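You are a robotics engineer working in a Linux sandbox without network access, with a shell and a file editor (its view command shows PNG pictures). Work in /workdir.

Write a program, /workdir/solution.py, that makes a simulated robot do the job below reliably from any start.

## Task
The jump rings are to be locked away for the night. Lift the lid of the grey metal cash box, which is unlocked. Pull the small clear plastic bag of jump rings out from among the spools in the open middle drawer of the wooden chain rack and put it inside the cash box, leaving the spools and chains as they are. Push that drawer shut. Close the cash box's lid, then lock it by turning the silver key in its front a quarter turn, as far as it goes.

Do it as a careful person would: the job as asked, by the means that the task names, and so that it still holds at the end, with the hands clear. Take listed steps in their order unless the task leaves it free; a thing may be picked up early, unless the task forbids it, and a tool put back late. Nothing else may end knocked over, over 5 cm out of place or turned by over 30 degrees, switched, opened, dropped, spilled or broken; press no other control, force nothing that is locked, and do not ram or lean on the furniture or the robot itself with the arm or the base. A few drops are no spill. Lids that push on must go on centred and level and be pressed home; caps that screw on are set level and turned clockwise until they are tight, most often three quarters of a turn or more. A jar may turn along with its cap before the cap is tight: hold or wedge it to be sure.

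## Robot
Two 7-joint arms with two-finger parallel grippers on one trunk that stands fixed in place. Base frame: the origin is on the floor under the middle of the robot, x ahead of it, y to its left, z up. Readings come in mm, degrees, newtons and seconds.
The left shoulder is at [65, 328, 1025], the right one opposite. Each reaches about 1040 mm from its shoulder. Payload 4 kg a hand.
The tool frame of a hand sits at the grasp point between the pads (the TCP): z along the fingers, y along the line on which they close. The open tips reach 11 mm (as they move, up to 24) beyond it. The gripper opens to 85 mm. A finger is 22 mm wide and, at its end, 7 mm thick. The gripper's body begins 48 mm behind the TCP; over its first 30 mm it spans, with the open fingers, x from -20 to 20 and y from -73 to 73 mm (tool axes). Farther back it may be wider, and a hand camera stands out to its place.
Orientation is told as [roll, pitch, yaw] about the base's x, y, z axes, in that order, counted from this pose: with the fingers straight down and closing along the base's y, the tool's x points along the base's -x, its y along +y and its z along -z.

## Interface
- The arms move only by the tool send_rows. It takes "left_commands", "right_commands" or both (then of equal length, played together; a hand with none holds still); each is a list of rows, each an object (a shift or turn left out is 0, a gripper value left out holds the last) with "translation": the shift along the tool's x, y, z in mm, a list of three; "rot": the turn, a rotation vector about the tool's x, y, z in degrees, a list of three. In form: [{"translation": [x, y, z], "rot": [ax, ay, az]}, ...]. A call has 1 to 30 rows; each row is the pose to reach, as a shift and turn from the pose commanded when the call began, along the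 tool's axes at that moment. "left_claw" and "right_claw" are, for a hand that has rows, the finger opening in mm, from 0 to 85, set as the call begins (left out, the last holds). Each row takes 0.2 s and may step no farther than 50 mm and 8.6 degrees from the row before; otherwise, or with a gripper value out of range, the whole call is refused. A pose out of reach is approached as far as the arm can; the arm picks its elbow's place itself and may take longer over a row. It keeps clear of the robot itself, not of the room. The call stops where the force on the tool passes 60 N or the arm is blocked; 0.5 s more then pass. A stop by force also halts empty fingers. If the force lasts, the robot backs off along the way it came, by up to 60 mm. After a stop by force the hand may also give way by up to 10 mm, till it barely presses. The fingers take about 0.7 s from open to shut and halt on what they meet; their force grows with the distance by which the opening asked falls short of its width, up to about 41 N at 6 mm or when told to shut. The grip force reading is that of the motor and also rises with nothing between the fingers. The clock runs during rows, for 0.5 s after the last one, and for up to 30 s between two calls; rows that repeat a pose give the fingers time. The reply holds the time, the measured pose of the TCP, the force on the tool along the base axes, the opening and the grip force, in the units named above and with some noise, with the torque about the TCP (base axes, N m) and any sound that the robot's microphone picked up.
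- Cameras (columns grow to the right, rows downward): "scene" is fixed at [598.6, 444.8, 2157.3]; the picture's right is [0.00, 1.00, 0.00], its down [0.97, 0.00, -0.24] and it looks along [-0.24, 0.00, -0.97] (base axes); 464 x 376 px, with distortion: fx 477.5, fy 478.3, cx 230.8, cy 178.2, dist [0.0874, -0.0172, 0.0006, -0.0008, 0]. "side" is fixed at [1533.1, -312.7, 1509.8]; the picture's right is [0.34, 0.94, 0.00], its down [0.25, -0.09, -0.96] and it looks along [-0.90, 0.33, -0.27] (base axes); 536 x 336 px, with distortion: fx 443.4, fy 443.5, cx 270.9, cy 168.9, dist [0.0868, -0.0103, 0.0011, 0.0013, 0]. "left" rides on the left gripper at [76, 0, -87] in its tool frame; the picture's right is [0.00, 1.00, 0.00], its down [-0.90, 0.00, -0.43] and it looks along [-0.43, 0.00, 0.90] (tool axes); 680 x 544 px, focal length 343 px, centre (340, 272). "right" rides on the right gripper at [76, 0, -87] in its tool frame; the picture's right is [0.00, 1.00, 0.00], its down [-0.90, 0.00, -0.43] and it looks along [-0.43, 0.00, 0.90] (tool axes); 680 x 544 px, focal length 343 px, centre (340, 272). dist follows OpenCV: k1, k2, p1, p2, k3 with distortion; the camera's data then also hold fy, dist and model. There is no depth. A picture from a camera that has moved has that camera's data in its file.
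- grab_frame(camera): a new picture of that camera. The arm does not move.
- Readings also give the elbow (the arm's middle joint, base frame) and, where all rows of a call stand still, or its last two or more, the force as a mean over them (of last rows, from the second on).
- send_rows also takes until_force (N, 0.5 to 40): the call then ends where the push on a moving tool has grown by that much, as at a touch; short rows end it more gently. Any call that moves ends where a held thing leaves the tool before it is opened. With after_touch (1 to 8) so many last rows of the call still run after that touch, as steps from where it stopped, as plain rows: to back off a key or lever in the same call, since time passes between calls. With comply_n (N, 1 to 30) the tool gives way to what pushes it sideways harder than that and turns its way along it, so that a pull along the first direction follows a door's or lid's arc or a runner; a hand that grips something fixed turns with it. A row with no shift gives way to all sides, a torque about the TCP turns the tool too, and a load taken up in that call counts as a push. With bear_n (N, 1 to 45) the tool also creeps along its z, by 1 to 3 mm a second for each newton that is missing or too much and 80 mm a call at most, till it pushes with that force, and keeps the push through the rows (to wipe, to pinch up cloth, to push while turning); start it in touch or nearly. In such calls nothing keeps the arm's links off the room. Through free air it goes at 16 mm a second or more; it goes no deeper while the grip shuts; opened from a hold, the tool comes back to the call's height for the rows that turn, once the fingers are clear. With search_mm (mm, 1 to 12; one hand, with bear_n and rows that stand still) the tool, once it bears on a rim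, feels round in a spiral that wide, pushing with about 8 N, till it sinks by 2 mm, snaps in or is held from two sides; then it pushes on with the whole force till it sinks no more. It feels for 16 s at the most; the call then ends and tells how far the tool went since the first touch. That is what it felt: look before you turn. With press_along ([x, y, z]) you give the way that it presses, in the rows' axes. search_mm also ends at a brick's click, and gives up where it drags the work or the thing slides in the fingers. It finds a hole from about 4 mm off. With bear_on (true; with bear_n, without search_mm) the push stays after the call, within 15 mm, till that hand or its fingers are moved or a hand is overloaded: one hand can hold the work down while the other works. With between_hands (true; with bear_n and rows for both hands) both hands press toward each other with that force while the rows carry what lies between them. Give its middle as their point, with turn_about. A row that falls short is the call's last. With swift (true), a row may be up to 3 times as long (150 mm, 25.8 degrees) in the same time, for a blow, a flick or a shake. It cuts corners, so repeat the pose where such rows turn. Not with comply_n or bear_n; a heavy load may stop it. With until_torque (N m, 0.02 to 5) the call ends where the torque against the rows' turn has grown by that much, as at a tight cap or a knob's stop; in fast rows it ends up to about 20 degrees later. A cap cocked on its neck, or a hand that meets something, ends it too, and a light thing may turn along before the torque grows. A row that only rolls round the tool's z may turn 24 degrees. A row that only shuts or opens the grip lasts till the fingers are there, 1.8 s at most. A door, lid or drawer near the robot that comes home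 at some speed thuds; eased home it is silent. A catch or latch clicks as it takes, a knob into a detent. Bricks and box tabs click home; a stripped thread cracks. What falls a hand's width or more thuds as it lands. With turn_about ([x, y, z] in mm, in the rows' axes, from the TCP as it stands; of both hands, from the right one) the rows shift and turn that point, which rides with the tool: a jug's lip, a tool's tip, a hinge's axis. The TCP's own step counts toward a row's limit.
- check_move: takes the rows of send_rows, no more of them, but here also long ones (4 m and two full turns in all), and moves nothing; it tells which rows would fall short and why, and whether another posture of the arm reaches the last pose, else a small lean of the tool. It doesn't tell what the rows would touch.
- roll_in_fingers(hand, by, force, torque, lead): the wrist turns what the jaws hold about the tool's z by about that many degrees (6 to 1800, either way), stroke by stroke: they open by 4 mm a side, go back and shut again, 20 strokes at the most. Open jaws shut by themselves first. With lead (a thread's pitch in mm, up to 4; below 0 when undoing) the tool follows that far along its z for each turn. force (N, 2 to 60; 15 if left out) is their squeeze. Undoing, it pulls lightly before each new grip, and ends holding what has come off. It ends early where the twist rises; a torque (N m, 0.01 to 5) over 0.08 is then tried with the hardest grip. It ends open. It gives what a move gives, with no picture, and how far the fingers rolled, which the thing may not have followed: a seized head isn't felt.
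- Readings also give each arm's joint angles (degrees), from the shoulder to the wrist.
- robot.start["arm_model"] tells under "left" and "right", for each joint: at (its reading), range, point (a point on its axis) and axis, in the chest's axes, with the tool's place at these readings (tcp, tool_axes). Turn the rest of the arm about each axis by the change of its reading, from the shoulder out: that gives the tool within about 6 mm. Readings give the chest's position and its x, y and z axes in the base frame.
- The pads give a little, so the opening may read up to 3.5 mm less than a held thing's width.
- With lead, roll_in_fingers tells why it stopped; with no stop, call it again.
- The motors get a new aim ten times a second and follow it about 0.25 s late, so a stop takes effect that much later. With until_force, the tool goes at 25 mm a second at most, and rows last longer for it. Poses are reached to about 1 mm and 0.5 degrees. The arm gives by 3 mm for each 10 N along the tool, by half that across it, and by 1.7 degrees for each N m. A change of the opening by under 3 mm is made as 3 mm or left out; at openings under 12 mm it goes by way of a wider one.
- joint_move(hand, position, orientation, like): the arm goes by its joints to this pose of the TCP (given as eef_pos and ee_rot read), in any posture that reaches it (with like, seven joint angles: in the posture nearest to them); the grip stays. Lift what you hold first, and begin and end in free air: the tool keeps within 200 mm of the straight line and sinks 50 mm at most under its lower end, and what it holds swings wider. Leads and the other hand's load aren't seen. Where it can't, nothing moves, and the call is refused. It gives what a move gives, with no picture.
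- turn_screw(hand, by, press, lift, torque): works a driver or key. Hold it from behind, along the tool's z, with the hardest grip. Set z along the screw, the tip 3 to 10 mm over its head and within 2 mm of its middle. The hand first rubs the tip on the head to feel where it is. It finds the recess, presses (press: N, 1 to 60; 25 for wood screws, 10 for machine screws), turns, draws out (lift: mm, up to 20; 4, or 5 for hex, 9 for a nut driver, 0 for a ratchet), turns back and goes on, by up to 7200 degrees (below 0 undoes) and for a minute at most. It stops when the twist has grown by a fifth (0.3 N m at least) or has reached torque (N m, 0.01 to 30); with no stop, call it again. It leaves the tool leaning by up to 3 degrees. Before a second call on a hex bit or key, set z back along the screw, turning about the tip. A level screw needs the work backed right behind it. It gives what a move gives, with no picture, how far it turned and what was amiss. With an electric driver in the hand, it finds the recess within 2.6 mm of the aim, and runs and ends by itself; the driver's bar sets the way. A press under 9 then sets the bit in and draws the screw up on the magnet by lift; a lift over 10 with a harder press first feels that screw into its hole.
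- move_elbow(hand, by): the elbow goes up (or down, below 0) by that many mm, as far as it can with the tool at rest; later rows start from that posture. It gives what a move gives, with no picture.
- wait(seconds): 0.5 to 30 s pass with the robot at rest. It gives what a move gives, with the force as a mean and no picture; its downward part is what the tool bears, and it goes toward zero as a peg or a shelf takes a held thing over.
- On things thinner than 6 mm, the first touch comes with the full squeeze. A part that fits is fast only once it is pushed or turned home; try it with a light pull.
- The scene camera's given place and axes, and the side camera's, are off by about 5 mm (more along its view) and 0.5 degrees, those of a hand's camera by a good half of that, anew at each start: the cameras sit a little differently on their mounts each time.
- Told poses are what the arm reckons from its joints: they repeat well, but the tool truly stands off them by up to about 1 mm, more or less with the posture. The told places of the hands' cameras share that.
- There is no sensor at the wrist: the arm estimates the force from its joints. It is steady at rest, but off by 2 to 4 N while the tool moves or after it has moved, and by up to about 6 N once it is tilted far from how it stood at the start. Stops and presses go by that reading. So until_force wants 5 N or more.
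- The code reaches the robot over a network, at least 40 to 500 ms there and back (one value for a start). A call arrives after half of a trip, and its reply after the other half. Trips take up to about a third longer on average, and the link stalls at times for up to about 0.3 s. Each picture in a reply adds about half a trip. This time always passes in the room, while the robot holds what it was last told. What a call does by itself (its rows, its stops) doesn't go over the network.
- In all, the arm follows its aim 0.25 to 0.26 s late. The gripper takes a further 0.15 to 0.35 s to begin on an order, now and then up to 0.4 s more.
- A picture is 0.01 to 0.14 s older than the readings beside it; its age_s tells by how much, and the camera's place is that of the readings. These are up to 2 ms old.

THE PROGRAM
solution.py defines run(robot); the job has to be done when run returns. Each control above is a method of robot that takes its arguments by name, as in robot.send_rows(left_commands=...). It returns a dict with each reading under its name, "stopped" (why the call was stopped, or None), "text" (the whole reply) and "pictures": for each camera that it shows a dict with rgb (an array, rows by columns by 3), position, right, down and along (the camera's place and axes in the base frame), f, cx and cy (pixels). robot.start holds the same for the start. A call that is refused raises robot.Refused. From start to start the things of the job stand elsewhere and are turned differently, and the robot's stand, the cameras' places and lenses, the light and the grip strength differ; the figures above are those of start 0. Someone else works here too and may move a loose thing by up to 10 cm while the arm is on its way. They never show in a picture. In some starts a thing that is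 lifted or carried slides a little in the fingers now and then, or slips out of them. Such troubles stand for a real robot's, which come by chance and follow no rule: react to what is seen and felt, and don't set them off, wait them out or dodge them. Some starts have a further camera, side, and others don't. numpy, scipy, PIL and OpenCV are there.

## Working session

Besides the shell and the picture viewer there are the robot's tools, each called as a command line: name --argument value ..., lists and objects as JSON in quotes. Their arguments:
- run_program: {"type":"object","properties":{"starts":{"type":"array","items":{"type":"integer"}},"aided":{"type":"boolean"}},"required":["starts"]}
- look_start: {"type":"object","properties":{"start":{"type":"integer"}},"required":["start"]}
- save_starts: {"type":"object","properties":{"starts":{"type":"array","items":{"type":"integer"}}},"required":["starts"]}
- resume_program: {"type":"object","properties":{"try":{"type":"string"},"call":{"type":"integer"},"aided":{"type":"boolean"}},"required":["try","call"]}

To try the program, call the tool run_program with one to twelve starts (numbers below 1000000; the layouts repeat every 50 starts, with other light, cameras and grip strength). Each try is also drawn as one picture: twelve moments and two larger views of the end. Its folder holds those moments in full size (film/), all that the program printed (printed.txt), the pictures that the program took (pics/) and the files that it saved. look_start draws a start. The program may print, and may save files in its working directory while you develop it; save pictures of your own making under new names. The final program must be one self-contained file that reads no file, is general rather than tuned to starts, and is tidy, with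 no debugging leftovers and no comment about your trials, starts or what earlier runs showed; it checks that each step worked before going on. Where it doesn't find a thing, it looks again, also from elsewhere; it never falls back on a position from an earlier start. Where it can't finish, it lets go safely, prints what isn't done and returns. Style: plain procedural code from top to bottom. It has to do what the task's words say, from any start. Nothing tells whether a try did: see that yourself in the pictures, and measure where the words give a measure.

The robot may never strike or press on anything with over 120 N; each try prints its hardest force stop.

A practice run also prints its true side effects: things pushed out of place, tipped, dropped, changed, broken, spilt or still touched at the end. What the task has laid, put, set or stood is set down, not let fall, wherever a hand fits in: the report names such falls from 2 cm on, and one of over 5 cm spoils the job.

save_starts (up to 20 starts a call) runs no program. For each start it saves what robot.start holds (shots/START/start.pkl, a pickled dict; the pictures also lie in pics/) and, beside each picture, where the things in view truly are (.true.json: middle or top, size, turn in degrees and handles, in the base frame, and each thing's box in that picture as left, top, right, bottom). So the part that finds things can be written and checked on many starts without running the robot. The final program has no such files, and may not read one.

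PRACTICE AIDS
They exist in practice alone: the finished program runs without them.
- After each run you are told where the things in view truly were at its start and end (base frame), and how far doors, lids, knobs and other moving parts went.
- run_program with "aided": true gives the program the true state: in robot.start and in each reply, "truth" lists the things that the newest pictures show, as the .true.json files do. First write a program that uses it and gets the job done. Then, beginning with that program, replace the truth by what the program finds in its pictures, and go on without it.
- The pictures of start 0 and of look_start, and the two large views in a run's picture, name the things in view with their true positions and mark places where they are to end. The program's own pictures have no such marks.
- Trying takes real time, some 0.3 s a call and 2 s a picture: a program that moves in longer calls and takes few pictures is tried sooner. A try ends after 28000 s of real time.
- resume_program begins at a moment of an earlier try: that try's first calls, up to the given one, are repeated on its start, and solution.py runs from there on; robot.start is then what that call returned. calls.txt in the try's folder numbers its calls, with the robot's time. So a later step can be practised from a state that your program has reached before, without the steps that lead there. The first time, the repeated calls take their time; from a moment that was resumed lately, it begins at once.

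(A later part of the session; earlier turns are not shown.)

View /workdir/v/a.png

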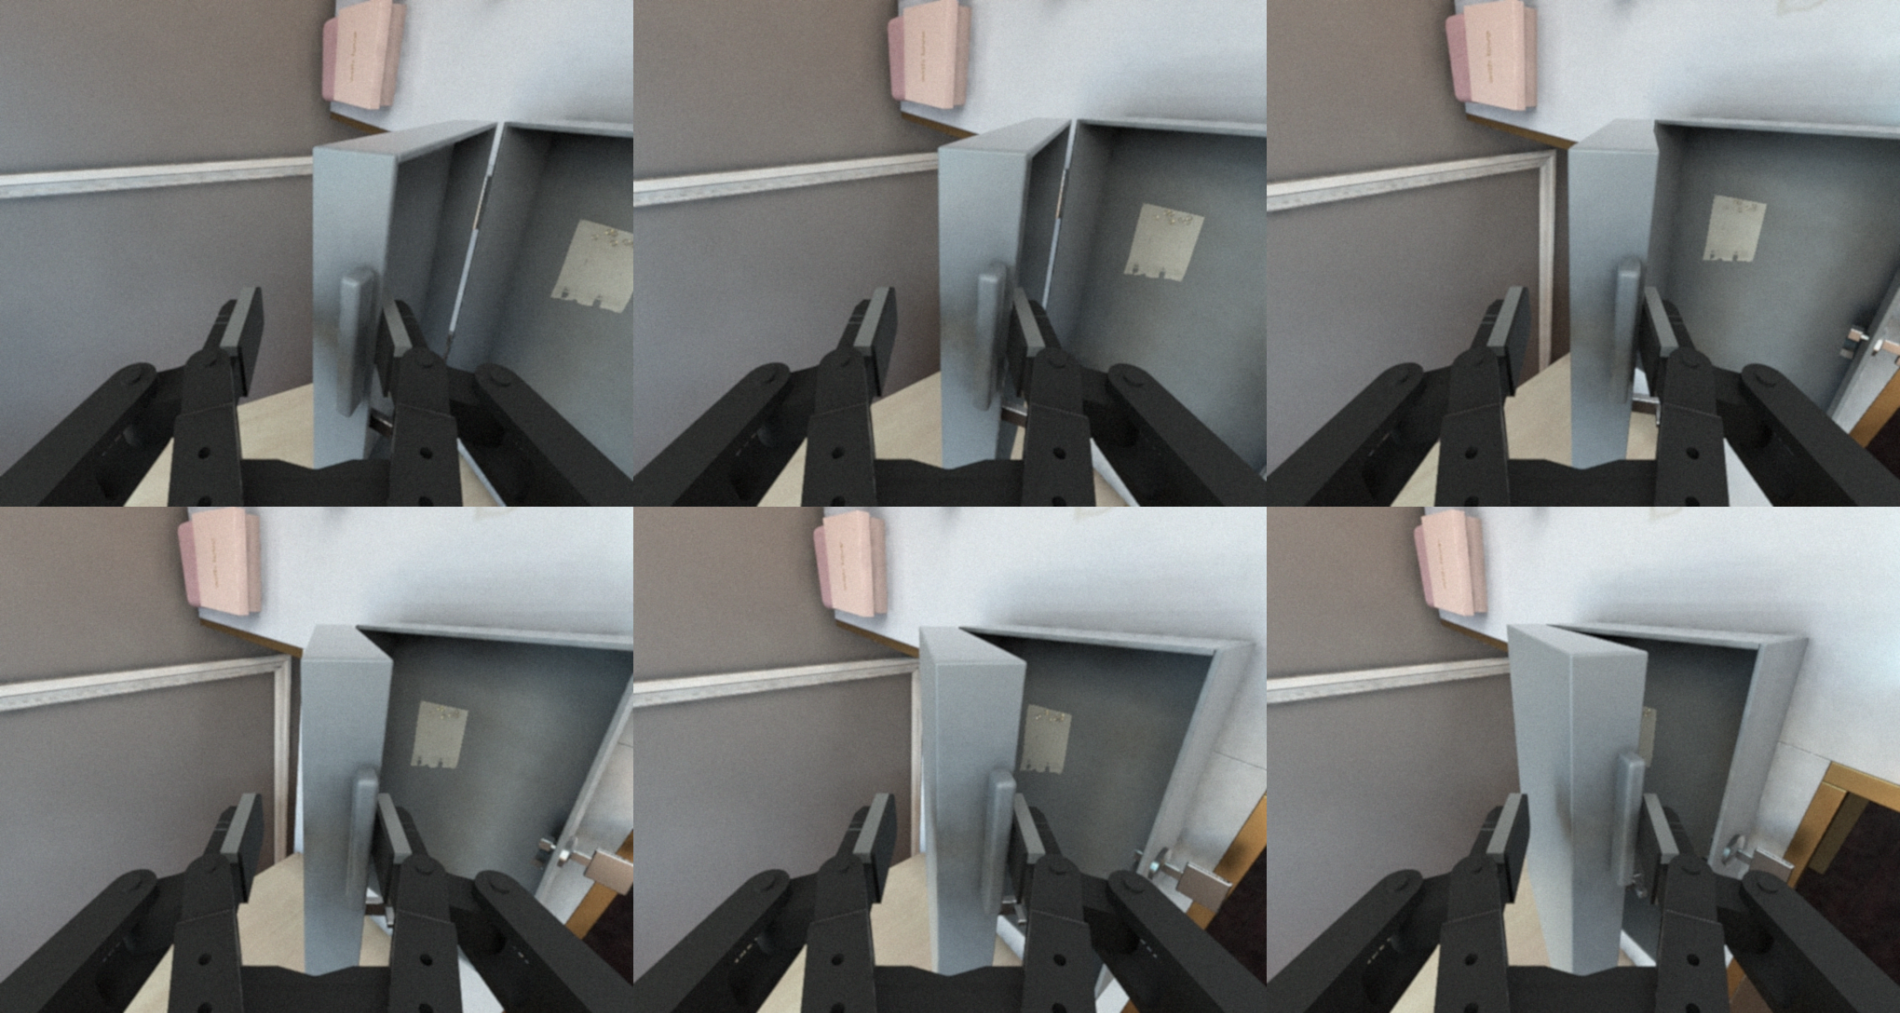

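```bash
cd /workdir && cat build.sh && ./build.sh && wc -l solution.py && cat src/a_base.py src/b_arm.py
```

```text
#!/bin/bash
cd /workdir; cat src/{a_base,b_arm,c_vision,d_paths,e_job}.py "$@" > solution.py; python -m pyflakes solution.py 2>/dev/null; python -c "import ast;ast.parse(open('solution.py').read())"
923 solution.py
"""Lock the bag of jump rings away in the cash box.

Lengths are in mm and angles in degrees. A pose is a pair (position, rotation matrix).
Box frame: on the table under the key, x into the box, y to the left.
Rack frame: on the table under the open drawer, x into the rack, y to the left.
"""
import itertools

import cv2
import numpy as np
from scipy.spatial.transform import Rotation

HANDS = ('left', 'right')
DOWN = np.diag([-1.0, 1.0, -1.0])
TABLE = 940.0
PARK = np.array([0.0, -35.0, 0.0, 65.0, 0.0, 95.0, 0.0])

HINGE = np.array([169.0, 0.0, 54.0])
LID_OPEN = 105.0
LIP_Y = -60.0
LIP_EDGE = (-9.0, 57.0)
RIM_EDGE = (4.0, 55.0)
KEY_HEAD = np.array([-23.0, 0.0, 30.0])
DRAWER_TRAVEL = 125.0
DRAWER_FLOOR = 140.0
BAG_WIDTH, BAG_HEIGHT = 42.0, 63.0
BLURS = np.array([1.0, 1.6, 2.6, 4.2, 7.0, 11.0, 18.0])

world = {}


class GiveUp(Exception):
    """A step can't be finished."""


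# ---------------------------------------------------------------- geometry

def turn(axis, degrees):
    return Rotation.from_rotvec(np.radians(degrees) * np.eye(3)['xyz'.index(axis)]).as_matrix()


def aim(heading, tilt, roll=0.0):
    """Tool axes that point down, tilted forward along the heading, with the camera on top at roll 0."""
    return turn('z', heading) @ turn('y', -tilt) @ turn('z', 180) @ DOWN @ turn('z', roll)


def tip_length(opening):
    """How far the finger tips reach beyond the TCP."""
    return 24 + 57.15 * (np.sqrt(1 - (opening / 114.3 - 0.103) ** 2) - 0.9947)


def frame(place):
    """The pose of a thing at (x, y, z, yaw, ...)."""
    return np.array(place[:3], float), turn('z', place[3])


def placed(place, poses):
    """Poses in a thing's frame, told in the base frame."""
    origin, axes = frame(place)
    return [(origin + axes @ np.asarray(p, float), axes @ R) for p, R in poses]


def subdivide(start, poses, step, swing):
    """Poses along the way, at most a step and a swing apart."""
    out = []
    for (p, R), (q, Q) in zip([start] + poses, poses):
        spin = Rotation.from_matrix(R.T @ Q).as_rotvec()
        n = int(np.ceil(max(1, np.linalg.norm(q - p) / step, np.degrees(np.linalg.norm(spin)) / swing)))
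        out += [(p + (q - p) * k, R @ Rotation.from_rotvec(spin * k).as_matrix()) for k in np.arange(1, n + 1) / n]
    return out


# ---------------------------------------------------------------- the arms

def tool_pose(hand, reading=None):
    reading = reading or world['reading']
    R = Rotation.from_euler('xyz', reading[hand + '_ee_rot'], degrees=True).as_matrix() @ DOWN
    return np.array(reading[hand + '_eef_pos'], float), R


def joints(hand):
    return np.array(world['reading'][hand + '_joint angles'], float)


def opening(hand):
    return world['reading'][hand + '_width']


def forward(hand, q):
    """Joint points, joint axes, TCP and tool axes for a stack of postures."""
    model = world['model'][hand]
    R = np.tile(np.eye(3), (len(q), 1, 1))
    shift = np.tile(np.array(world['reading']['chest position'], float), (len(q), 1))
    points, axes = [], []
    for i, (point, axis) in enumerate(zip(np.array(model['point']), np.array(model['axis']))):
        points.append(R @ point + shift)
        axes.append(R @ axis)
        R = R @ Rotation.from_rotvec(np.outer(np.radians(q[:, i] - model['at'][i]), axis)).as_matrix()
        shift = points[-1] - R @ point
    return np.stack(points, 1), np.stack(axes, 1), R @ model['tcp'] + shift, R @ np.array(model['tool_axes']).T


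def solve(hand, q, pose, rounds):
    """Move a stack of postures to a pose with the least joint motion; also gives how far each falls short."""
    low, high = np.array(world['model'][hand]['range']).T
    for _ in range(rounds):
        points, axes, p, R = forward(hand, q)
        error = np.hstack([pose[0] - p, 300 * Rotation.from_matrix(pose[1] @ R.transpose(0, 2, 1)).as_rotvec()])
        J = np.concatenate([np.cross(axes, p[:, None] - points), 300 * axes], 2)
        step = (J @ np.linalg.solve(J.transpose(0, 2, 1) @ J + 25 * np.eye(6), error[..., None]))[..., 0]
        step /= np.maximum(1, np.abs(step).max(1, keepdims=True) / 0.4)
        q = np.clip(q + np.degrees(step), low, high)
    return q, np.linalg.norm(error, axis=1)


def arm_balls(hand, q, fingers):
    """Balls (centres, radii) that cover the arm from above the shoulder on."""
    points, _, p, R = forward(hand, q)
    shoulder, elbow, wrist = points[:, 1], points[:, 3], points[:, 5]
    links = [shoulder + (elbow - shoulder) * k for k in (0.35, 0.55, 0.8, 1)]
    links += [elbow + (wrist - elbow) * k for k in (0.25, 0.5, 0.75, 1)]
    tool = [(0, 0, -260, 50), (0, 0, -210, 46), (0, 0, -160, 46), (0, 0, -115, 38),
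            (80, 0, -97, 28), (58, 0, -185, 32), (-50, 0, -125, 20)]
    if fingers:
        tool += [(0, 45, -55, 30), (0, -45, -55, 30), (0, 30, -5, 25), (0, -30, -5, 25), (0, 0, 10, 20)]
        tool += [(*corner, 10) for corner in world.get('held', ())]
    tool = np.array(tool, float)
    centres = np.concatenate([np.stack(links, 1), p[:, None] + tool[:, :3] @ R.transpose(0, 2, 1)], 1)
    return centres, np.r_[np.full(len(links), 55.0), tool[:, 3]]


def blocks(moving):
    """What the arms must keep off, as (pose, low corner, high corner), but for the part that is being moved."""
    base = (np.zeros(3), np.eye(3))
    out = [(base, (-2000, -2000, 0), (2000, 2000, TABLE - 15)), (base, (-70, -45, 0), (60, 45, 1620)),
           (base, (-70, -75, 1480), (110, 75, 1620))]
    if 'rack' in world:
        rack = frame(world['rack'])
        shut = DRAWER_TRAVEL - world['rack'][4] * (moving != 'drawer')
        out += [(rack, (75, -205, 0), (330, 205, 250)), (rack, (100, -205, 250), (330, 205, 395)),
                (rack, (20, -205, 0), (75, 205, 110)), (rack, (shut - 60, -187, 105), (110, 187, 185)),
                (rack, (shut - 35, -187, 185), (shut - 19, 187, 230)),
                (rack, (shut - 50, 170, 185), (shut - 10, 187, 240)),
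                (rack, (shut - 50, -187, 185), (shut - 10, -170, 240)),
                (rack, (30, 205, 0), (330, 480, 480)), (rack, (-2000, 480, 0), (330, 2000, 2000)),
                (rack, (380, -2000, 0), (2000, 2000, 2000))]
    if 'box' in world:
        box = frame(world['box'])
        out += [(box, (0, -125, 0), (4, 125, 54)), (box, (165, -125, 0), (169, 125, 54)),
                (box, (0, -125, 0), (169, -121, 54)), (box, (0, 121, 0), (169, 125, 54))]
        if moving != 'lid':
            hinge, = placed(world['box'], [(HINGE, turn('y', world['box'][4]))])
            out.append((hinge, (-178, -125, 0), (0, 125, 29)))
    return out


def clearance(hand, q, fingers=False, moving=None):
    """The least distance from the arm to the room and to the other arm, for each posture."""
    centres, radii = arm_balls(hand, q, fingers)
    other = HANDS[hand == 'left']
    others, other_radii = arm_balls(other, PARK[None], True)
    gaps = [(np.linalg.norm(centres[:, :, None] - others[0], axis=3) - other_radii).min(2) - 25]
    for (origin, axes), low, high in blocks(moving):
        local = (centres - origin) @ axes
        gaps.append(np.linalg.norm(local - np.clip(local, low, high), axis=2))
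    return (np.min(gaps, 0) - radii).min(1)


def rate(hand, path, moving=None, onward=False):
    """The best posture in which to begin a path, or onward the present one, and its cost."""
    low, high = np.array(world['model'][hand]['range']).T
    shoulder = forward(hand, PARK[None])[0][0, 1]
    dx, dy, _ = path[0][0] - 200 * path[0][1][:, 2] - shoulder
    upright = np.array([np.degrees(np.arctan2(dy, dx)) * (1 if hand == 'right' else -1), 10, 0, 90, 0, 45, 0])
    scatter = np.random.default_rng(0).uniform(-1, 1, (40, 7)) * (70, 45, 70, 35, 80, 70, 110)
    seeds = joints(hand)[None] if onward else upright + scatter * np.linspace(0, 1.3, 40)[:, None]
    first, short = solve(hand, np.clip(seeds, low, high), path[0], 22)
    track = [first]
    for pose in subdivide(path[0], path[1:], 45, 14):
        q, miss = solve(hand, track[-1], pose, 3)
        track.append(q)
        short = np.maximum(short, miss)
    track = np.array(track)
    room = clearance(hand, track.reshape(-1, 7), moving=moving).reshape(track.shape[:2]).min(0)
    slack = np.minimum(track - low, high - track).min(0)
    cost = 50 * short + 60 * (np.maximum(0, 1 - slack / (40, 30, 40, 20, 40, 20, 40)) ** 2).sum(1)
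    cost += np.maximum(0, 35 - room) ** 2 / 15 + 400 * (room < 0)
    cost += np.abs(first - upright)[:, [0, 2, 4]] @ (0.05, 0.1, 0.04)
    cost += np.abs(np.diff(track, axis=0)).max((0, 2), initial=0) / 3
    return first[cost.argmin()], cost.min()


def plan(path_of, options, hands=HANDS, moving=None, onward=False):
    """Choose the hand, option and posture that suit a path best. Options are (extra cost, arguments)."""
    best = (400, None)
    for extra, option in sorted(options, key=lambda o: o[0]):
        for hand in hands:
            if extra < best[0]:
                q, cost = rate(hand, path_of(*option), moving, onward)
                cost += 8 * (hand != world.get('busy', hand))
                if cost + extra < best[0]:
                    best = (cost + extra, (hand, option, q))
    if best[1] is None:
        raise GiveUp('it is out of reach')
    return best[1]


def travel(hand, goal):
    """Go through free air to a posture, by the clearest of many routes; tells whether it came to no stop."""
    start = joints(hand)
    detours = np.random.default_rng(0).uniform(-1, 1, (80, 7)) * (20, 30, 20, 30, 15, 35, 0) - (0, 15, 0, 0, 0, 0, 0)
    vias = (start + goal) / 2 + detours * np.linspace(0, 1.3, 80)[:, None]
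    vias = np.clip(vias, *(np.array(world['model'][hand]['range']) + (5, -5)).T)
    lines = np.concatenate([np.linspace(start, vias, 12), np.linspace(vias, goal, 12)])
    room = np.minimum(clearance(hand, lines.reshape(-1, 7), fingers=True).reshape(24, -1), 50)
    choice = np.argmax(room.min(0) + room.mean(0) - np.linspace(0, 8, 80) - 5 * (np.arange(80) > 0))
    route = [start, vias[choice], goal] if choice else [start, goal]
    return all(np.abs(b - a).max() < 2 or joint_leg(hand, a, b, 3) for a, b in zip(route, route[1:]))


def joint_leg(hand, a, b, splits):
    """One straight move in joint space, in halves where the robot refuses it whole."""
    robot = world['robot']
    _, _, p, R = forward(hand, b[None])
    angles = Rotation.from_matrix(R[0] @ DOWN).as_euler('xyz', degrees=True)
    try:
        world['reading'] = robot.joint_move(hand=hand, position=p[0].tolist(), orientation=angles.tolist(),
                                            like=b.tolist())
    except robot.Refused:
        if not splits:
            raise GiveUp('the arm finds no way')
        return joint_leg(hand, a, (a + b) / 2, splits - 1) and joint_leg(hand, (a + b) / 2, b, splits - 1)
    return not world['reading']['stopped']


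def move(hand, poses, claw=None, step=35.0, swing=7.0, **limits):
    """Follow poses in straight lines; tells whether the hand got to the last one."""
    way = subdivide(tool_pose(hand), poses, step, swing)
    while way:
        p, R = tool_pose(hand)
        rows = [{'translation': (R.T @ (q - p)).tolist(),
                 'rot': Rotation.from_matrix(R.T @ Q).as_rotvec(degrees=True).tolist()} for q, Q in way[:30]]
        order = {hand + '_commands': rows, **limits}
        if claw is not None:
            order[hand + '_claw'], claw = claw, None
        world['reading'] = world['robot'].send_rows(**order)
        done = len(rows)
        if world['reading']['stopped']:
            if 'held' in world or 'left the tool' not in world['reading']['text']:
                return False
            done = 1 + int(np.argmin([np.linalg.norm(q - tool_pose(hand)[0]) for q, _ in way[:30]]))
        way = subdivide(tool_pose(hand), way[done:], 45, 8.4)
    return np.linalg.norm(tool_pose(hand)[0] - poses[-1][0]) < 15


def grip(hand, claw):
    move(hand, [tool_pose(hand)], claw)
    return opening(hand)


def stand_by(path_of, options, hands=HANDS, moving=None):
    """Bring the hand that suits a path best to the path's first pose, with the other arm parked."""
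    hand, option, posture = plan(path_of, options, hands, moving)
    if world.get('busy', hand) != hand and not travel(world['busy'], PARK):
        raise GiveUp('an arm was stopped on its way')
    world['busy'] = hand
    if not travel(hand, posture) and 'held' not in world:
        raise GiveUp('an arm was stopped on its way')
    return hand, option
```

```bash
cd /workdir && cat src/c_vision.py src/d_paths.py
```

```text
# ---------------------------------------------------------------- matching outlines in pictures

def as_view(reading, camera, masked=True):
    """A picture without distortion, its camera, and its edges as doubled-angle fields at several blurs."""
    picture = reading['pictures'][camera]
    lens = np.array([[picture['f'], 0, picture['cx']], [0, picture.get('fy', picture['f']), picture['cy']], [0, 0, 1]])
    rgb = np.ascontiguousarray(picture['rgb'])
    eye, axes = np.array(picture['position'], float), np.array([picture[k] for k in ('right', 'down', 'along')])
    clear = np.ones(rgb.shape[:2], np.uint8)
    if 'dist' in picture:
        rgb, clear = (cv2.undistort(image, lens, np.array(picture['dist'])) for image in (rgb, clear))
    if camera in HANDS and masked:
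        p, R = tool_pose(camera, reading)
        eye += R @ world['mount'][camera]
        v, u = np.indices(clear.shape)
        rays = np.dstack([u, v, clear]) @ np.linalg.inv(lens).T @ axes @ R
        start = (eye - p) @ R
        hits = start + rays * ((12 - start[0]) / np.minimum(rays[..., :1], -1e-3))
        gap = reading[camera + '_width']
        aside, back = np.abs(hits[..., 1]) - gap / 2, tip_length(gap) + 1 - hits[..., 2]
        clear[(back > 0) & (aside > -gap / 7 - 1) & (aside < 12 + 2.5 * np.maximum(0, back - 22)) | (back > 58)] = 0
    clear = cv2.erode(clear, np.ones((7, 7)), borderValue=0)
    tone = cv2.GaussianBlur(np.sqrt(rgb * np.float32(255)), (0, 0), 1.0)
    dx, dy = cv2.Sobel(tone, -1, 1, 0), cv2.Sobel(tone, -1, 0, 1)
    thin = cv2.Canny(dx.astype(np.int16), dy.astype(np.int16), 6, 12, L2gradient=True) > 0
    doubled = np.dstack([(dy * dy - dx * dx).mean(2), -2 * (dx * dy).mean(2)])
    size = np.linalg.norm(doubled, axis=2) + 1e-3
    field = doubled * (thin * clear / (size + 16 * np.sqrt(size)))[..., None]
    fields = [np.dstack([cv2.GaussianBlur(field, (0, 0), blur) * blur * 2.5, clear]).astype(np.float32)
              for blur in BLURS]
    busy = cv2.GaussianBlur(np.sqrt(size), (0, 0), 2) / tone.mean(2).clip(30)
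    warmth = np.log((tone[..., 0] + 5) / (tone[..., 2] + 5))
    grey = np.clip(1.5 - busy / 0.12, 0, 1) * np.clip(1.5 - warmth / 0.06, 0, 1) * clear
    return {'rgb': rgb, 'eye': eye, 'rays': lens @ axes, 'f': picture['f'], 'fields': fields, 'grey': grey}


def grab(camera):
    """The present readings, with a new picture."""
    return {**world['reading'], 'pictures': world['robot'].grab_frame(camera=camera)['pictures']}


def pixels(view, points):
    """Where points lie in a picture, and how far in front of its camera."""
    seen = (points - view['eye']) @ view['rays'].T
    return seen[..., :2] / np.maximum(seen[..., 2:], 1), seen[..., 2:]


def read(image, spots):
    """An image's values at a stack of rows of pixels; nought outside it."""
    return cv2.remap(image, spots.astype(np.float32), None, cv2.INTER_LINEAR)


def lines(segments, spacing):
    """Points along edges (from, to, the normals of the two faces that meet there), with direction and normals."""
    rows = []
    for a, b, *normals in np.array(segments, float):
        n = max(1, round(np.linalg.norm(b - a) / spacing))
        rows += [(a + (b - a) * (i + 0.5) / n, (b - a) / np.linalg.norm(b - a), *normals) for i in range(n)]
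    return np.array(rows, np.float32)


def cuboid(low, high, faces):
    """The edges round the named faces of a cuboid; capitals stand for the high sides."""
    out = []
    for (i, j), m, n in itertools.product(((1, 2), (0, 2), (0, 1)), (0, 1), (0, 1)):
        normals = [np.eye(3)[k] * (2 * side - 1) for k, side in ((i, m), (j, n)) if ('xyz', 'XYZ')[side][k] in faces]
        if normals:
            a, b = np.array(low, float), np.array(high, float)
            a[i] = b[i] = (low, high)[m][i]
            a[j] = b[j] = (low, high)[n][j]
            out.append((a, b, normals[0], normals[-1]))
    return out


def match(view, parts, blur):
    """For stacked poses of parts (outline, origins, axes): how much of the outline meets edges, how much is in view."""
    met = shown = 0
    for outline, origins, axes in parts:
        rays = (view['rays'] @ axes).transpose(0, 2, 1).astype(np.float32)
        offsets = outline[:, 0] - ((view['eye'] - origins)[:, None] @ axes).astype(np.float32)
        seen, along = offsets @ rays, outline[:, 1] @ rays
        depth = np.maximum(seen[..., 2:], 1)
        spots = seen[..., :2] / depth
        du, dv = np.moveaxis(along[..., :2] - spots * along[..., 2:], 2, 0)
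        level = np.abs(np.log(BLURS * np.median(depth[::50]) / blur / view['f'])).argmin()
        cos, sin, clear = np.moveaxis(read(view['fields'][level], spots), 2, 0)
        facing = np.minimum(*(np.einsum('hnk,nk->hn', offsets, outline[:, k]) for k in (2, 3))) < 0
        agreement = (cos * (du * du - dv * dv) + 2 * sin * du * dv) / (du * du + dv * dv + 1e-6)
        met += (np.clip(agreement, -0.3, 0.8) * facing).sum(1)
        shown += (clear * facing).sum(1)
    return met, shown


def search(score, guess, spread, units, blur, count=2000):
    """The values within a spread that score best, from coarse to fine; units are the changes that move things 1 mm."""
    random = np.random.default_rng(0)
    tries = guess + spread * random.uniform(-1, 1, (count, len(guess)))
    tries[0] = guess
    while True:
        marks = np.concatenate([score(batch, blur) for batch in np.array_split(tries, len(tries) // 4000 + 1)])
        best = tries[np.argsort(-marks)[:max(25, len(tries) // 40)]]
        if blur < 0.2:
            return best[:5].mean(0)
        blur *= 0.7
        tries = np.repeat(best, 16, 0)
        tries = np.vstack([best, tries + 0.8 * blur * np.array(units) * random.standard_normal(tries.shape)])
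        tries = np.clip(tries, guess - spread, guess + spread)


def calibrate(hand, readings):
    """How far a hand's camera truly sits from its told place, by the grey backs of the open pads."""
    views = [(as_view(reading, hand, masked=False), tool_pose(hand, reading)) for reading in readings]
    backs = lines([edge for y in (-49.5, 44.5) for edge in cuboid((0, y, -25.7), (11, y + 5, 8.4), 'X')], 1.5)

    def score(shifts, blur):
        return sum(match(view, [(backs, p - shifts @ R.T, np.tile(R, (len(shifts), 1, 1)))], blur)[0]
                   for view, (p, R) in views)
    return search(score, np.zeros(3), np.array([9, 9, 12]), (1, 1, 1), 0.8, 12000)


# ---------------------------------------------------------------- the cash box

def turns(axis, degrees):
    return Rotation.from_rotvec(np.outer(degrees, np.eye(3)['xyz'.index(axis)]), degrees=True).as_matrix()


def box_parts(values, spacing):
    """The outlines of body, lid and key for a stack of (x, y, z, yaw, lid angle, key angle)."""
    shut = np.median(values[:, 4]) < 10
    body = cuboid((1, -124.5, 0.5), (169.5, 124.5, 53.5), 'xXyY' if shut else 'xyYZ')
    lid = cuboid((-168, -124.5, 1.5), (0, 124.5, 28), 'xXyYZ' if shut else 'xyYzZ')
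    lid += cuboid((-177.5, -88, 3), (-168, -32, 8), 'xz')
    if not shut:
        body += cuboid((4, -121.5, 0), (166.5, 121.5, 53.5), 'Z') + cuboid((166.5, -121.5, 3.5), (169, 121.5, 53.5), 'x')
        lid += cuboid((-165, -121.5, 1.5), (-3, 121.5, 25), 'z')
    key = cuboid((-9.5, -10.3, -1.5), (9.5, 10.3, 1.5), 'zZ')
    origins, axes = values[:, :3], turns('z', values[:, 3])
    return [(lines(body, spacing), origins, axes),
            (lines(lid, spacing), origins + axes @ HINGE, axes @ turns('y', values[:, 4])),
            (lines(key, spacing / 2), origins + axes @ KEY_HEAD, axes @ turns('x', 90 - values[:, 5]))]


def fit(views, parts_of, guess, spread, blur, count=2000, weigh=None):
    """The place of a thing that suits some views best, and the share of its outline in view that meets edges."""
    def score(values, blur):
        parts = parts_of(values, np.clip(3 * blur, 6, 40))
        return sum(match(view, parts, blur)[0] * (weigh(view, values) if weigh else 1) for view in views)
    values = search(score, np.array(guess, float), np.array(spread), (1, 1, 1, 0.45, 0.4, 3)[:len(guess)], blur, count)
    met, shown = np.sum([match(view, parts_of(values[None], 4), 1.0) for view in views], 0)[:, 0]
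    return values, met / max(shown, 100)


def greyness(view, values, points):
    """How plain and grey a picture is at points of a thing, for a stack of places."""
    spots, _ = pixels(view, values[:, None, :3] + np.array(points) @ turns('z', values[:, 3]).transpose(0, 2, 1))
    return read(view['grey'], spots).mean(1)


def grey_lid(view, values):
    return greyness(view, values, [(x, y, 82) for x in (30, 85, 140) for y in (-90, -30, 30, 90)])


# ---------------------------------------------------------------- the chain rack

def board(profile, near, far):
    """The edges of a pair of side boards, whose profile (x, z) runs clockwise, between two distances from the middle."""
    out = []
    for (x, z), (u, w) in zip(profile, profile[1:]):
        for y, outward in ((near, -1), (far, 1), (-near, 1), (-far, -1)):
            out.append(((x, y, z), (u, y, w), (z - w, 0, u - x), (0, outward, 0)))
    return out


def rails(places):
    """Edges that run across the rack at (x, z)."""
    return [((x, -170, z), (x, 170, z), (-1, 0, 0), (0, 0, 1)) for x, z in places]


def rack_parts(values, spacing):
    """The outlines of the rack and its middle drawer for a stack of (x, y, z, yaw, how far the drawer is out)."""
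    rack = board([(25, 0), (116, 350), (208, 380), (286, 352), (286, 0)], 200, 209)
    rack += board([(95, 260), (120, 366)], 175, 187) + rails([(111, 268), (136, 357)])
    drawer = board([(-64, 140), (-39, 242), (-5, 242)], 175, 187) + board([(0, 189), (95, 189)], 175, 187)
    drawer += rails([(-49.5, 144), (-28.5, 230.5), (-19, 229.5)])
    origins, axes = values[:, :3], turns('z', values[:, 3])
    return [(lines(rack, 2 * spacing), origins, axes),
            (lines(drawer, 1.5 * spacing), origins + axes[..., 0] * (DRAWER_TRAVEL - values[:, 4:]), axes)]


# ---------------------------------------------------------------- the bag

def slivers(view, distance):
    """What is under 6 mm wide and bluer than the wood round it, at several blurs."""
    tone = cv2.GaussianBlur(view['rgb'].astype(np.float32), (0, 0), 0.6)
    cool = np.log((tone[..., 2] + 12) / (tone[..., 0] + 12))
    size = 2 * round(3 * view['f'] / distance) + 1
    thin = cv2.morphologyEx(cool, cv2.MORPH_TOPHAT, cv2.getStructuringElement(cv2.MORPH_ELLIPSE, (size, size)))
    thin = np.clip((thin - 0.04) / 0.14, 0, 1) * view['fields'][0][..., 2]
    return [cv2.GaussianBlur(thin, (0, 0), blur) for blur in BLURS]


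def fit_bag(views, place, spread, count):
    """The middle of the upright bag's top edge and its yaw, near a place, and how clearly it shows (0 to 1)."""
    origin, axes = frame(place)
    distance = np.linalg.norm(views[0]['eye'] - origin)
    images = [slivers(view, distance) for view in views]
    points = np.array([(x, 0, -z) for z in (1, 9, 17) for x in np.linspace(-19.5, 19.5, 12)]
                      + [(x, 0, -1) for x in np.linspace(22.5, 37, 6)])

    def score(values, blur):
        spots = origin + (values[:, None, :3] + points @ turns('z', values[:, 3]).transpose(0, 2, 1)) @ axes.T
        level = np.abs(np.log(BLURS * distance / blur / views[0]['f'])).argmin()
        seen = np.array([read(image[level], pixels(view, spots)[0]) for view, image in zip(views, images)])
        thirds, beyond = seen[..., :36].reshape(len(views), -1, 3, 3, 4).mean(4), seen[..., 36:].mean(2)
        marks = 0.25 * thirds[:, :, 0].mean(2) + 0.45 * thirds.mean((2, 3)) + 0.3 * thirds.mean(2).min(2) - beyond / 2
        return np.sort(marks, 0)[-2:].mean(0)
    values = search(score, np.zeros(4), np.array(spread), (1, 1, 1, 2.5), 2.5, count)
    return np.r_[origin + axes @ values[:3], place[3] + values[3]], score(values[None], 0.5)[0]


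def from_above(view, place, low, high):
    """A level rectangle of a thing at 1 mm a pixel: its points in the base frame, their colours, and which show."""
    origin, axes = frame(place)
    points = origin + np.mgrid[low[0]:high[0], low[1]:high[1], low[2]:low[2] + 1][..., 0].transpose(1, 2, 0) @ axes.T
    spots, _ = pixels(view, points)
    return points, read(view['rgb'], spots), read(view['fields'][0], spots)[..., 2] > 0.5


def pale_area(view):
    """The area (square mm) of the largest pale patch on that part of the box's floor that its walls leave in view."""
    origin, axes = frame(world['box'])
    points, rgb, clear = from_above(view, world['box'], (6, -119, 4), (165, 119))
    rim = (points + (view['eye'] - points) * 50 / (view['eye'][2] - points[..., 2:]) - origin) @ axes
    clear &= (rim[..., 0] > 9) & (np.abs(rim[..., 1]) < 117)
    light = cv2.GaussianBlur(np.log(rgb[..., 0].astype(np.float32) + 10), (0, 0), 1.5)
    pale = cv2.morphologyEx(light * clear, cv2.MORPH_TOPHAT, np.ones((55, 55))) > 0.18
    pale = cv2.morphologyEx(pale.astype(np.uint8), cv2.MORPH_OPEN, np.ones((13, 13)))
    return cv2.connectedComponentsWithStats(pale)[2][1:, cv2.CC_STAT_AREA].max(initial=0)

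# ---------------------------------------------------------------- paths of the hand

def view_path(place, target, distance, heading, tilt, steeper=14):
    """A pose from which the hand's camera has a thing's point in the clear part of its picture."""
    R = aim(heading, tilt)
    camera = np.array(target) - distance * aim(heading, tilt - steeper)[:, 2]
    return placed(place, [(camera - R @ (76, 0, -87), R)])


def scan_path(middle, heading, tilt):
    """Three poses side by side that look steeply down into the drawer."""
    targets = [(35, middle, 200) + aside * turn('z', heading)[:, 1] for aside in (-45, 0, 45)]
    return [view_path(world['rack'], target, 230, heading, tilt, 22)[0] for target in targets]


def lid_pose(angle, slant, edge, depth, gap):
    """The lower pad against an edge of the lid, its tip a depth beyond; slant is the tool's tilt to the lid."""
    R = aim(0, slant - angle, 90)
    contact = HINGE + turn('y', angle) @ (np.array([edge[0], LIP_Y, edge[1]]) - HINGE)
    upward = turn('y', angle - slant)[:, 0]
    return contact + upward * gap / 2 - R[:, 2] * (tip_length(gap) - depth), R


def lift_path(last_tilt):
    """Hover, stand before the lip, slip a finger under it, raise the lid past its balance and draw back."""
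    path = [lid_pose(0, 50, (-50, 150), 8, 50), lid_pose(0, 50, (-28, 62), 8, 50),
            lid_pose(0, 50, (-20, 53.5), 8, 50), lid_pose(0, 50, (-8.5, 53.5), 8, 50)]
    path += [lid_pose(a, a + np.interp(a, (20, 90), (50, last_tilt)), (-8.5, 57), 8.5, 50) for a in range(0, 91, 3)]
    return placed(world['box'], path + [(path[-1][0] + (-110, 0, 15), path[-1][1])])


def pinch_path(tilt, ahead, depth, roll):
    """Hover, stand over the bag, lower the pads round its top edge, draw it out and lift it clear."""
    heading = world['bag'][3]
    R = aim(heading, tilt, roll)
    corner = world['bag'][:3] + turn('z', heading) @ (ahead, 0, -depth)
    tcp = corner + 11 * R[:, 0] - 24 * R[:, 2]
    drawn = aim(heading, tilt + 9 * (tilt > 45), roll)
    back = turn('z', heading)[:, 0] * (-25 if tilt < 45 else -70)
    return [(tcp + back + (0, 0, 90), drawn), (tcp + back / 5 + (0, 0, depth + 14), R), (tcp, R),
            (tcp + 24 * (R - drawn)[:, 2] + (0, 0, 56), drawn), (tcp + back + (0, 0, 125), drawn)]


def lay_path(heading, lean, tilt, aside):
    """Hover, bring the leaning bag down on to the box's floor, and draw back."""
    R = turn('z', heading) @ turn('x', lean) @ aim(0, tilt)
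    corners = world['held'] @ R.T
    knuckles = [R @ (x, y, -55) for x in (-25, 25) for y in (-62, 62) if R[2, 1] * y < 0]
    span = np.vstack([corners, knuckles])[:, :2]
    tcp = np.array([*((85, aside) - (span.min(0) + span.max(0)) / 2), -corners[:, 2].min()])
    away = -14 * R[:, 2] + (0, 0, 8)
    return placed(world['box'], [(tcp - 70 * R[:, 2] + (0, 0, 90), R), (tcp + (0, 0, 15), R), (tcp, R),
                                 (tcp + away, R), (tcp - 50 * R[:, 2] + (0, 0, 110), R)])


def carry_path(hand, back, *option):
    """From over the drawer, along the rack's front and round its corner, on to the path that lays the bag down."""
    (p, R), path = tool_pose(hand), lay_path(*option)
    origin, axes = frame(world['rack'])
    here, there = (p - origin) @ axes, (path[0][0] - origin) @ axes
    corner = origin + axes @ (here[0] - back, np.clip(there[1], -280, 280), here[2])
    spin = Rotation.from_matrix(R.T @ path[0][1]).as_rotvec()
    return [(p, R), (corner, R @ Rotation.from_rotvec(0.4 * spin).as_matrix())] + path


def push_path(side, heading, tilt):
    """Hover, stand before a cheek of the drawer, push it nearly and then fully home, and draw back."""
    R = aim(heading, tilt, 90)
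    shut = DRAWER_TRAVEL - world['rack'][4]
    stops = ((shut - 75, 70), (shut - 20, 0), (DRAWER_TRAVEL - 22, 0), (DRAWER_TRAVEL + 8, 0), (0, 70))
    return placed(world['rack'], [(np.array([x - 50, side * 180, 195 + z]) - 24 * R[:, 2], R) for x, z in stops])


def lower_paths(slant):
    """The stages of closing the lid: it is pinched at its front wall, then handed over to the lower finger."""
    def along(angles, slants, edge, depths, gap, n):
        return [lid_pose(a, s, edge, d, gap) for a, s, d in zip(*(np.linspace(*e, n) for e in (angles, slants, depths)))]

    stages = [[lid_pose(LID_OPEN, slant, (-25, 55), -90, 16)],
              [lid_pose(LID_OPEN, slant, RIM_EDGE, -28, 16)],
              [lid_pose(LID_OPEN, slant, RIM_EDGE, 15, 16)],
              along((LID_OPEN, 65), (slant, 147), RIM_EDGE, (15, 15), 16, 15),
              along((62, 62), (142, 134), RIM_EDGE, (18, 14), 24, 3),
              along((57, 55), (126, 100), RIM_EDGE, (19, 9), 44, 7) + along((51, 27), (97, 80), RIM_EDGE, (9, 8), 44, 7),
              along((24, 4), (74, 54), LIP_EDGE, (7.5, 7.5), 44, 14) + along((3, -1.5), (53, 48.5), LIP_EDGE, (7.5, 7.5), 44, 16),
              [lid_pose(0, 50, (-28, 54), 7.5, 44), lid_pose(0, 50, (-50, 150), 7.5, 44)]]
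    return [placed(world['box'], stage) for stage in stages]


def key_path(first, last, depth, tilt):
    """Hover, stand off the key, take its head between the pads, swing it through, and draw back."""
    path = []
    for angle, back in [(first / 2, 135), (first, 40)] + [(a, 0) for a in np.linspace(first, last, 15)] \
            + [(last, 30), (last / 2, 135)]:
        R = turn('x', angle) @ aim(0, tilt)
        path.append((KEY_HEAD - R[:, 2] * (24 - depth + back), R))
    return placed(world['box'], path)


VIEWS = [(abs(heading) / 6 + abs(tilt - 45) / 3, (heading, tilt))
         for heading in (0, -25, 25, -50, 50) for tilt in (30, 45, 60)]
SCANS = [(abs(heading) / 6 + (tilt - 32), (heading, tilt))
         for heading in (0, -25, 25) for tilt in (32, 42, 52, 62)]
LIFTS = [(0, (50,)), (4, (62,)), (10, (72,))]
PINCHES = [(0, (30, -10, 15, 0)), (8, (40, -5, 13, 0)), (40, (50, 10, 10, 0)), (80, (58, 18, 8, 8))]
LAYS = [(extra + abs(aside) / 10 + 55 - lean, (heading * side, lean * side, tilt, aside))
        for extra, heading, tilt in ((0, 0, 5), (2, 30, 30), (3, 0, 30), (3, 30, 5), (3, -30, 5), (5, 55, 30),
                                     (10, 0, 42), (20, -20, 40), (20, 10, 52))
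        for side in (-1, 1) for aside in (0, -35, 35) for lean in (55, 42)]
CARRIES = [(extra + back / 4, (back, *option)) for extra, option in LAYS for back in (0, 70, 150)]
PUSHES = [(abs(heading) / 2 + (70 - tilt) / 4 + 4 * (side > 0), (side, heading, tilt))
          for side in (-1, 1) for heading in (0, -20, 20) for tilt in (70, 50, 30)]
LOWERS = [(0, (155,)), (3, (163,)), (8, (170,)), (8, (148,))]
TURNS = [(0, (30,)), (6, (20,)), (6, (42,)), (15, (10,))]
```

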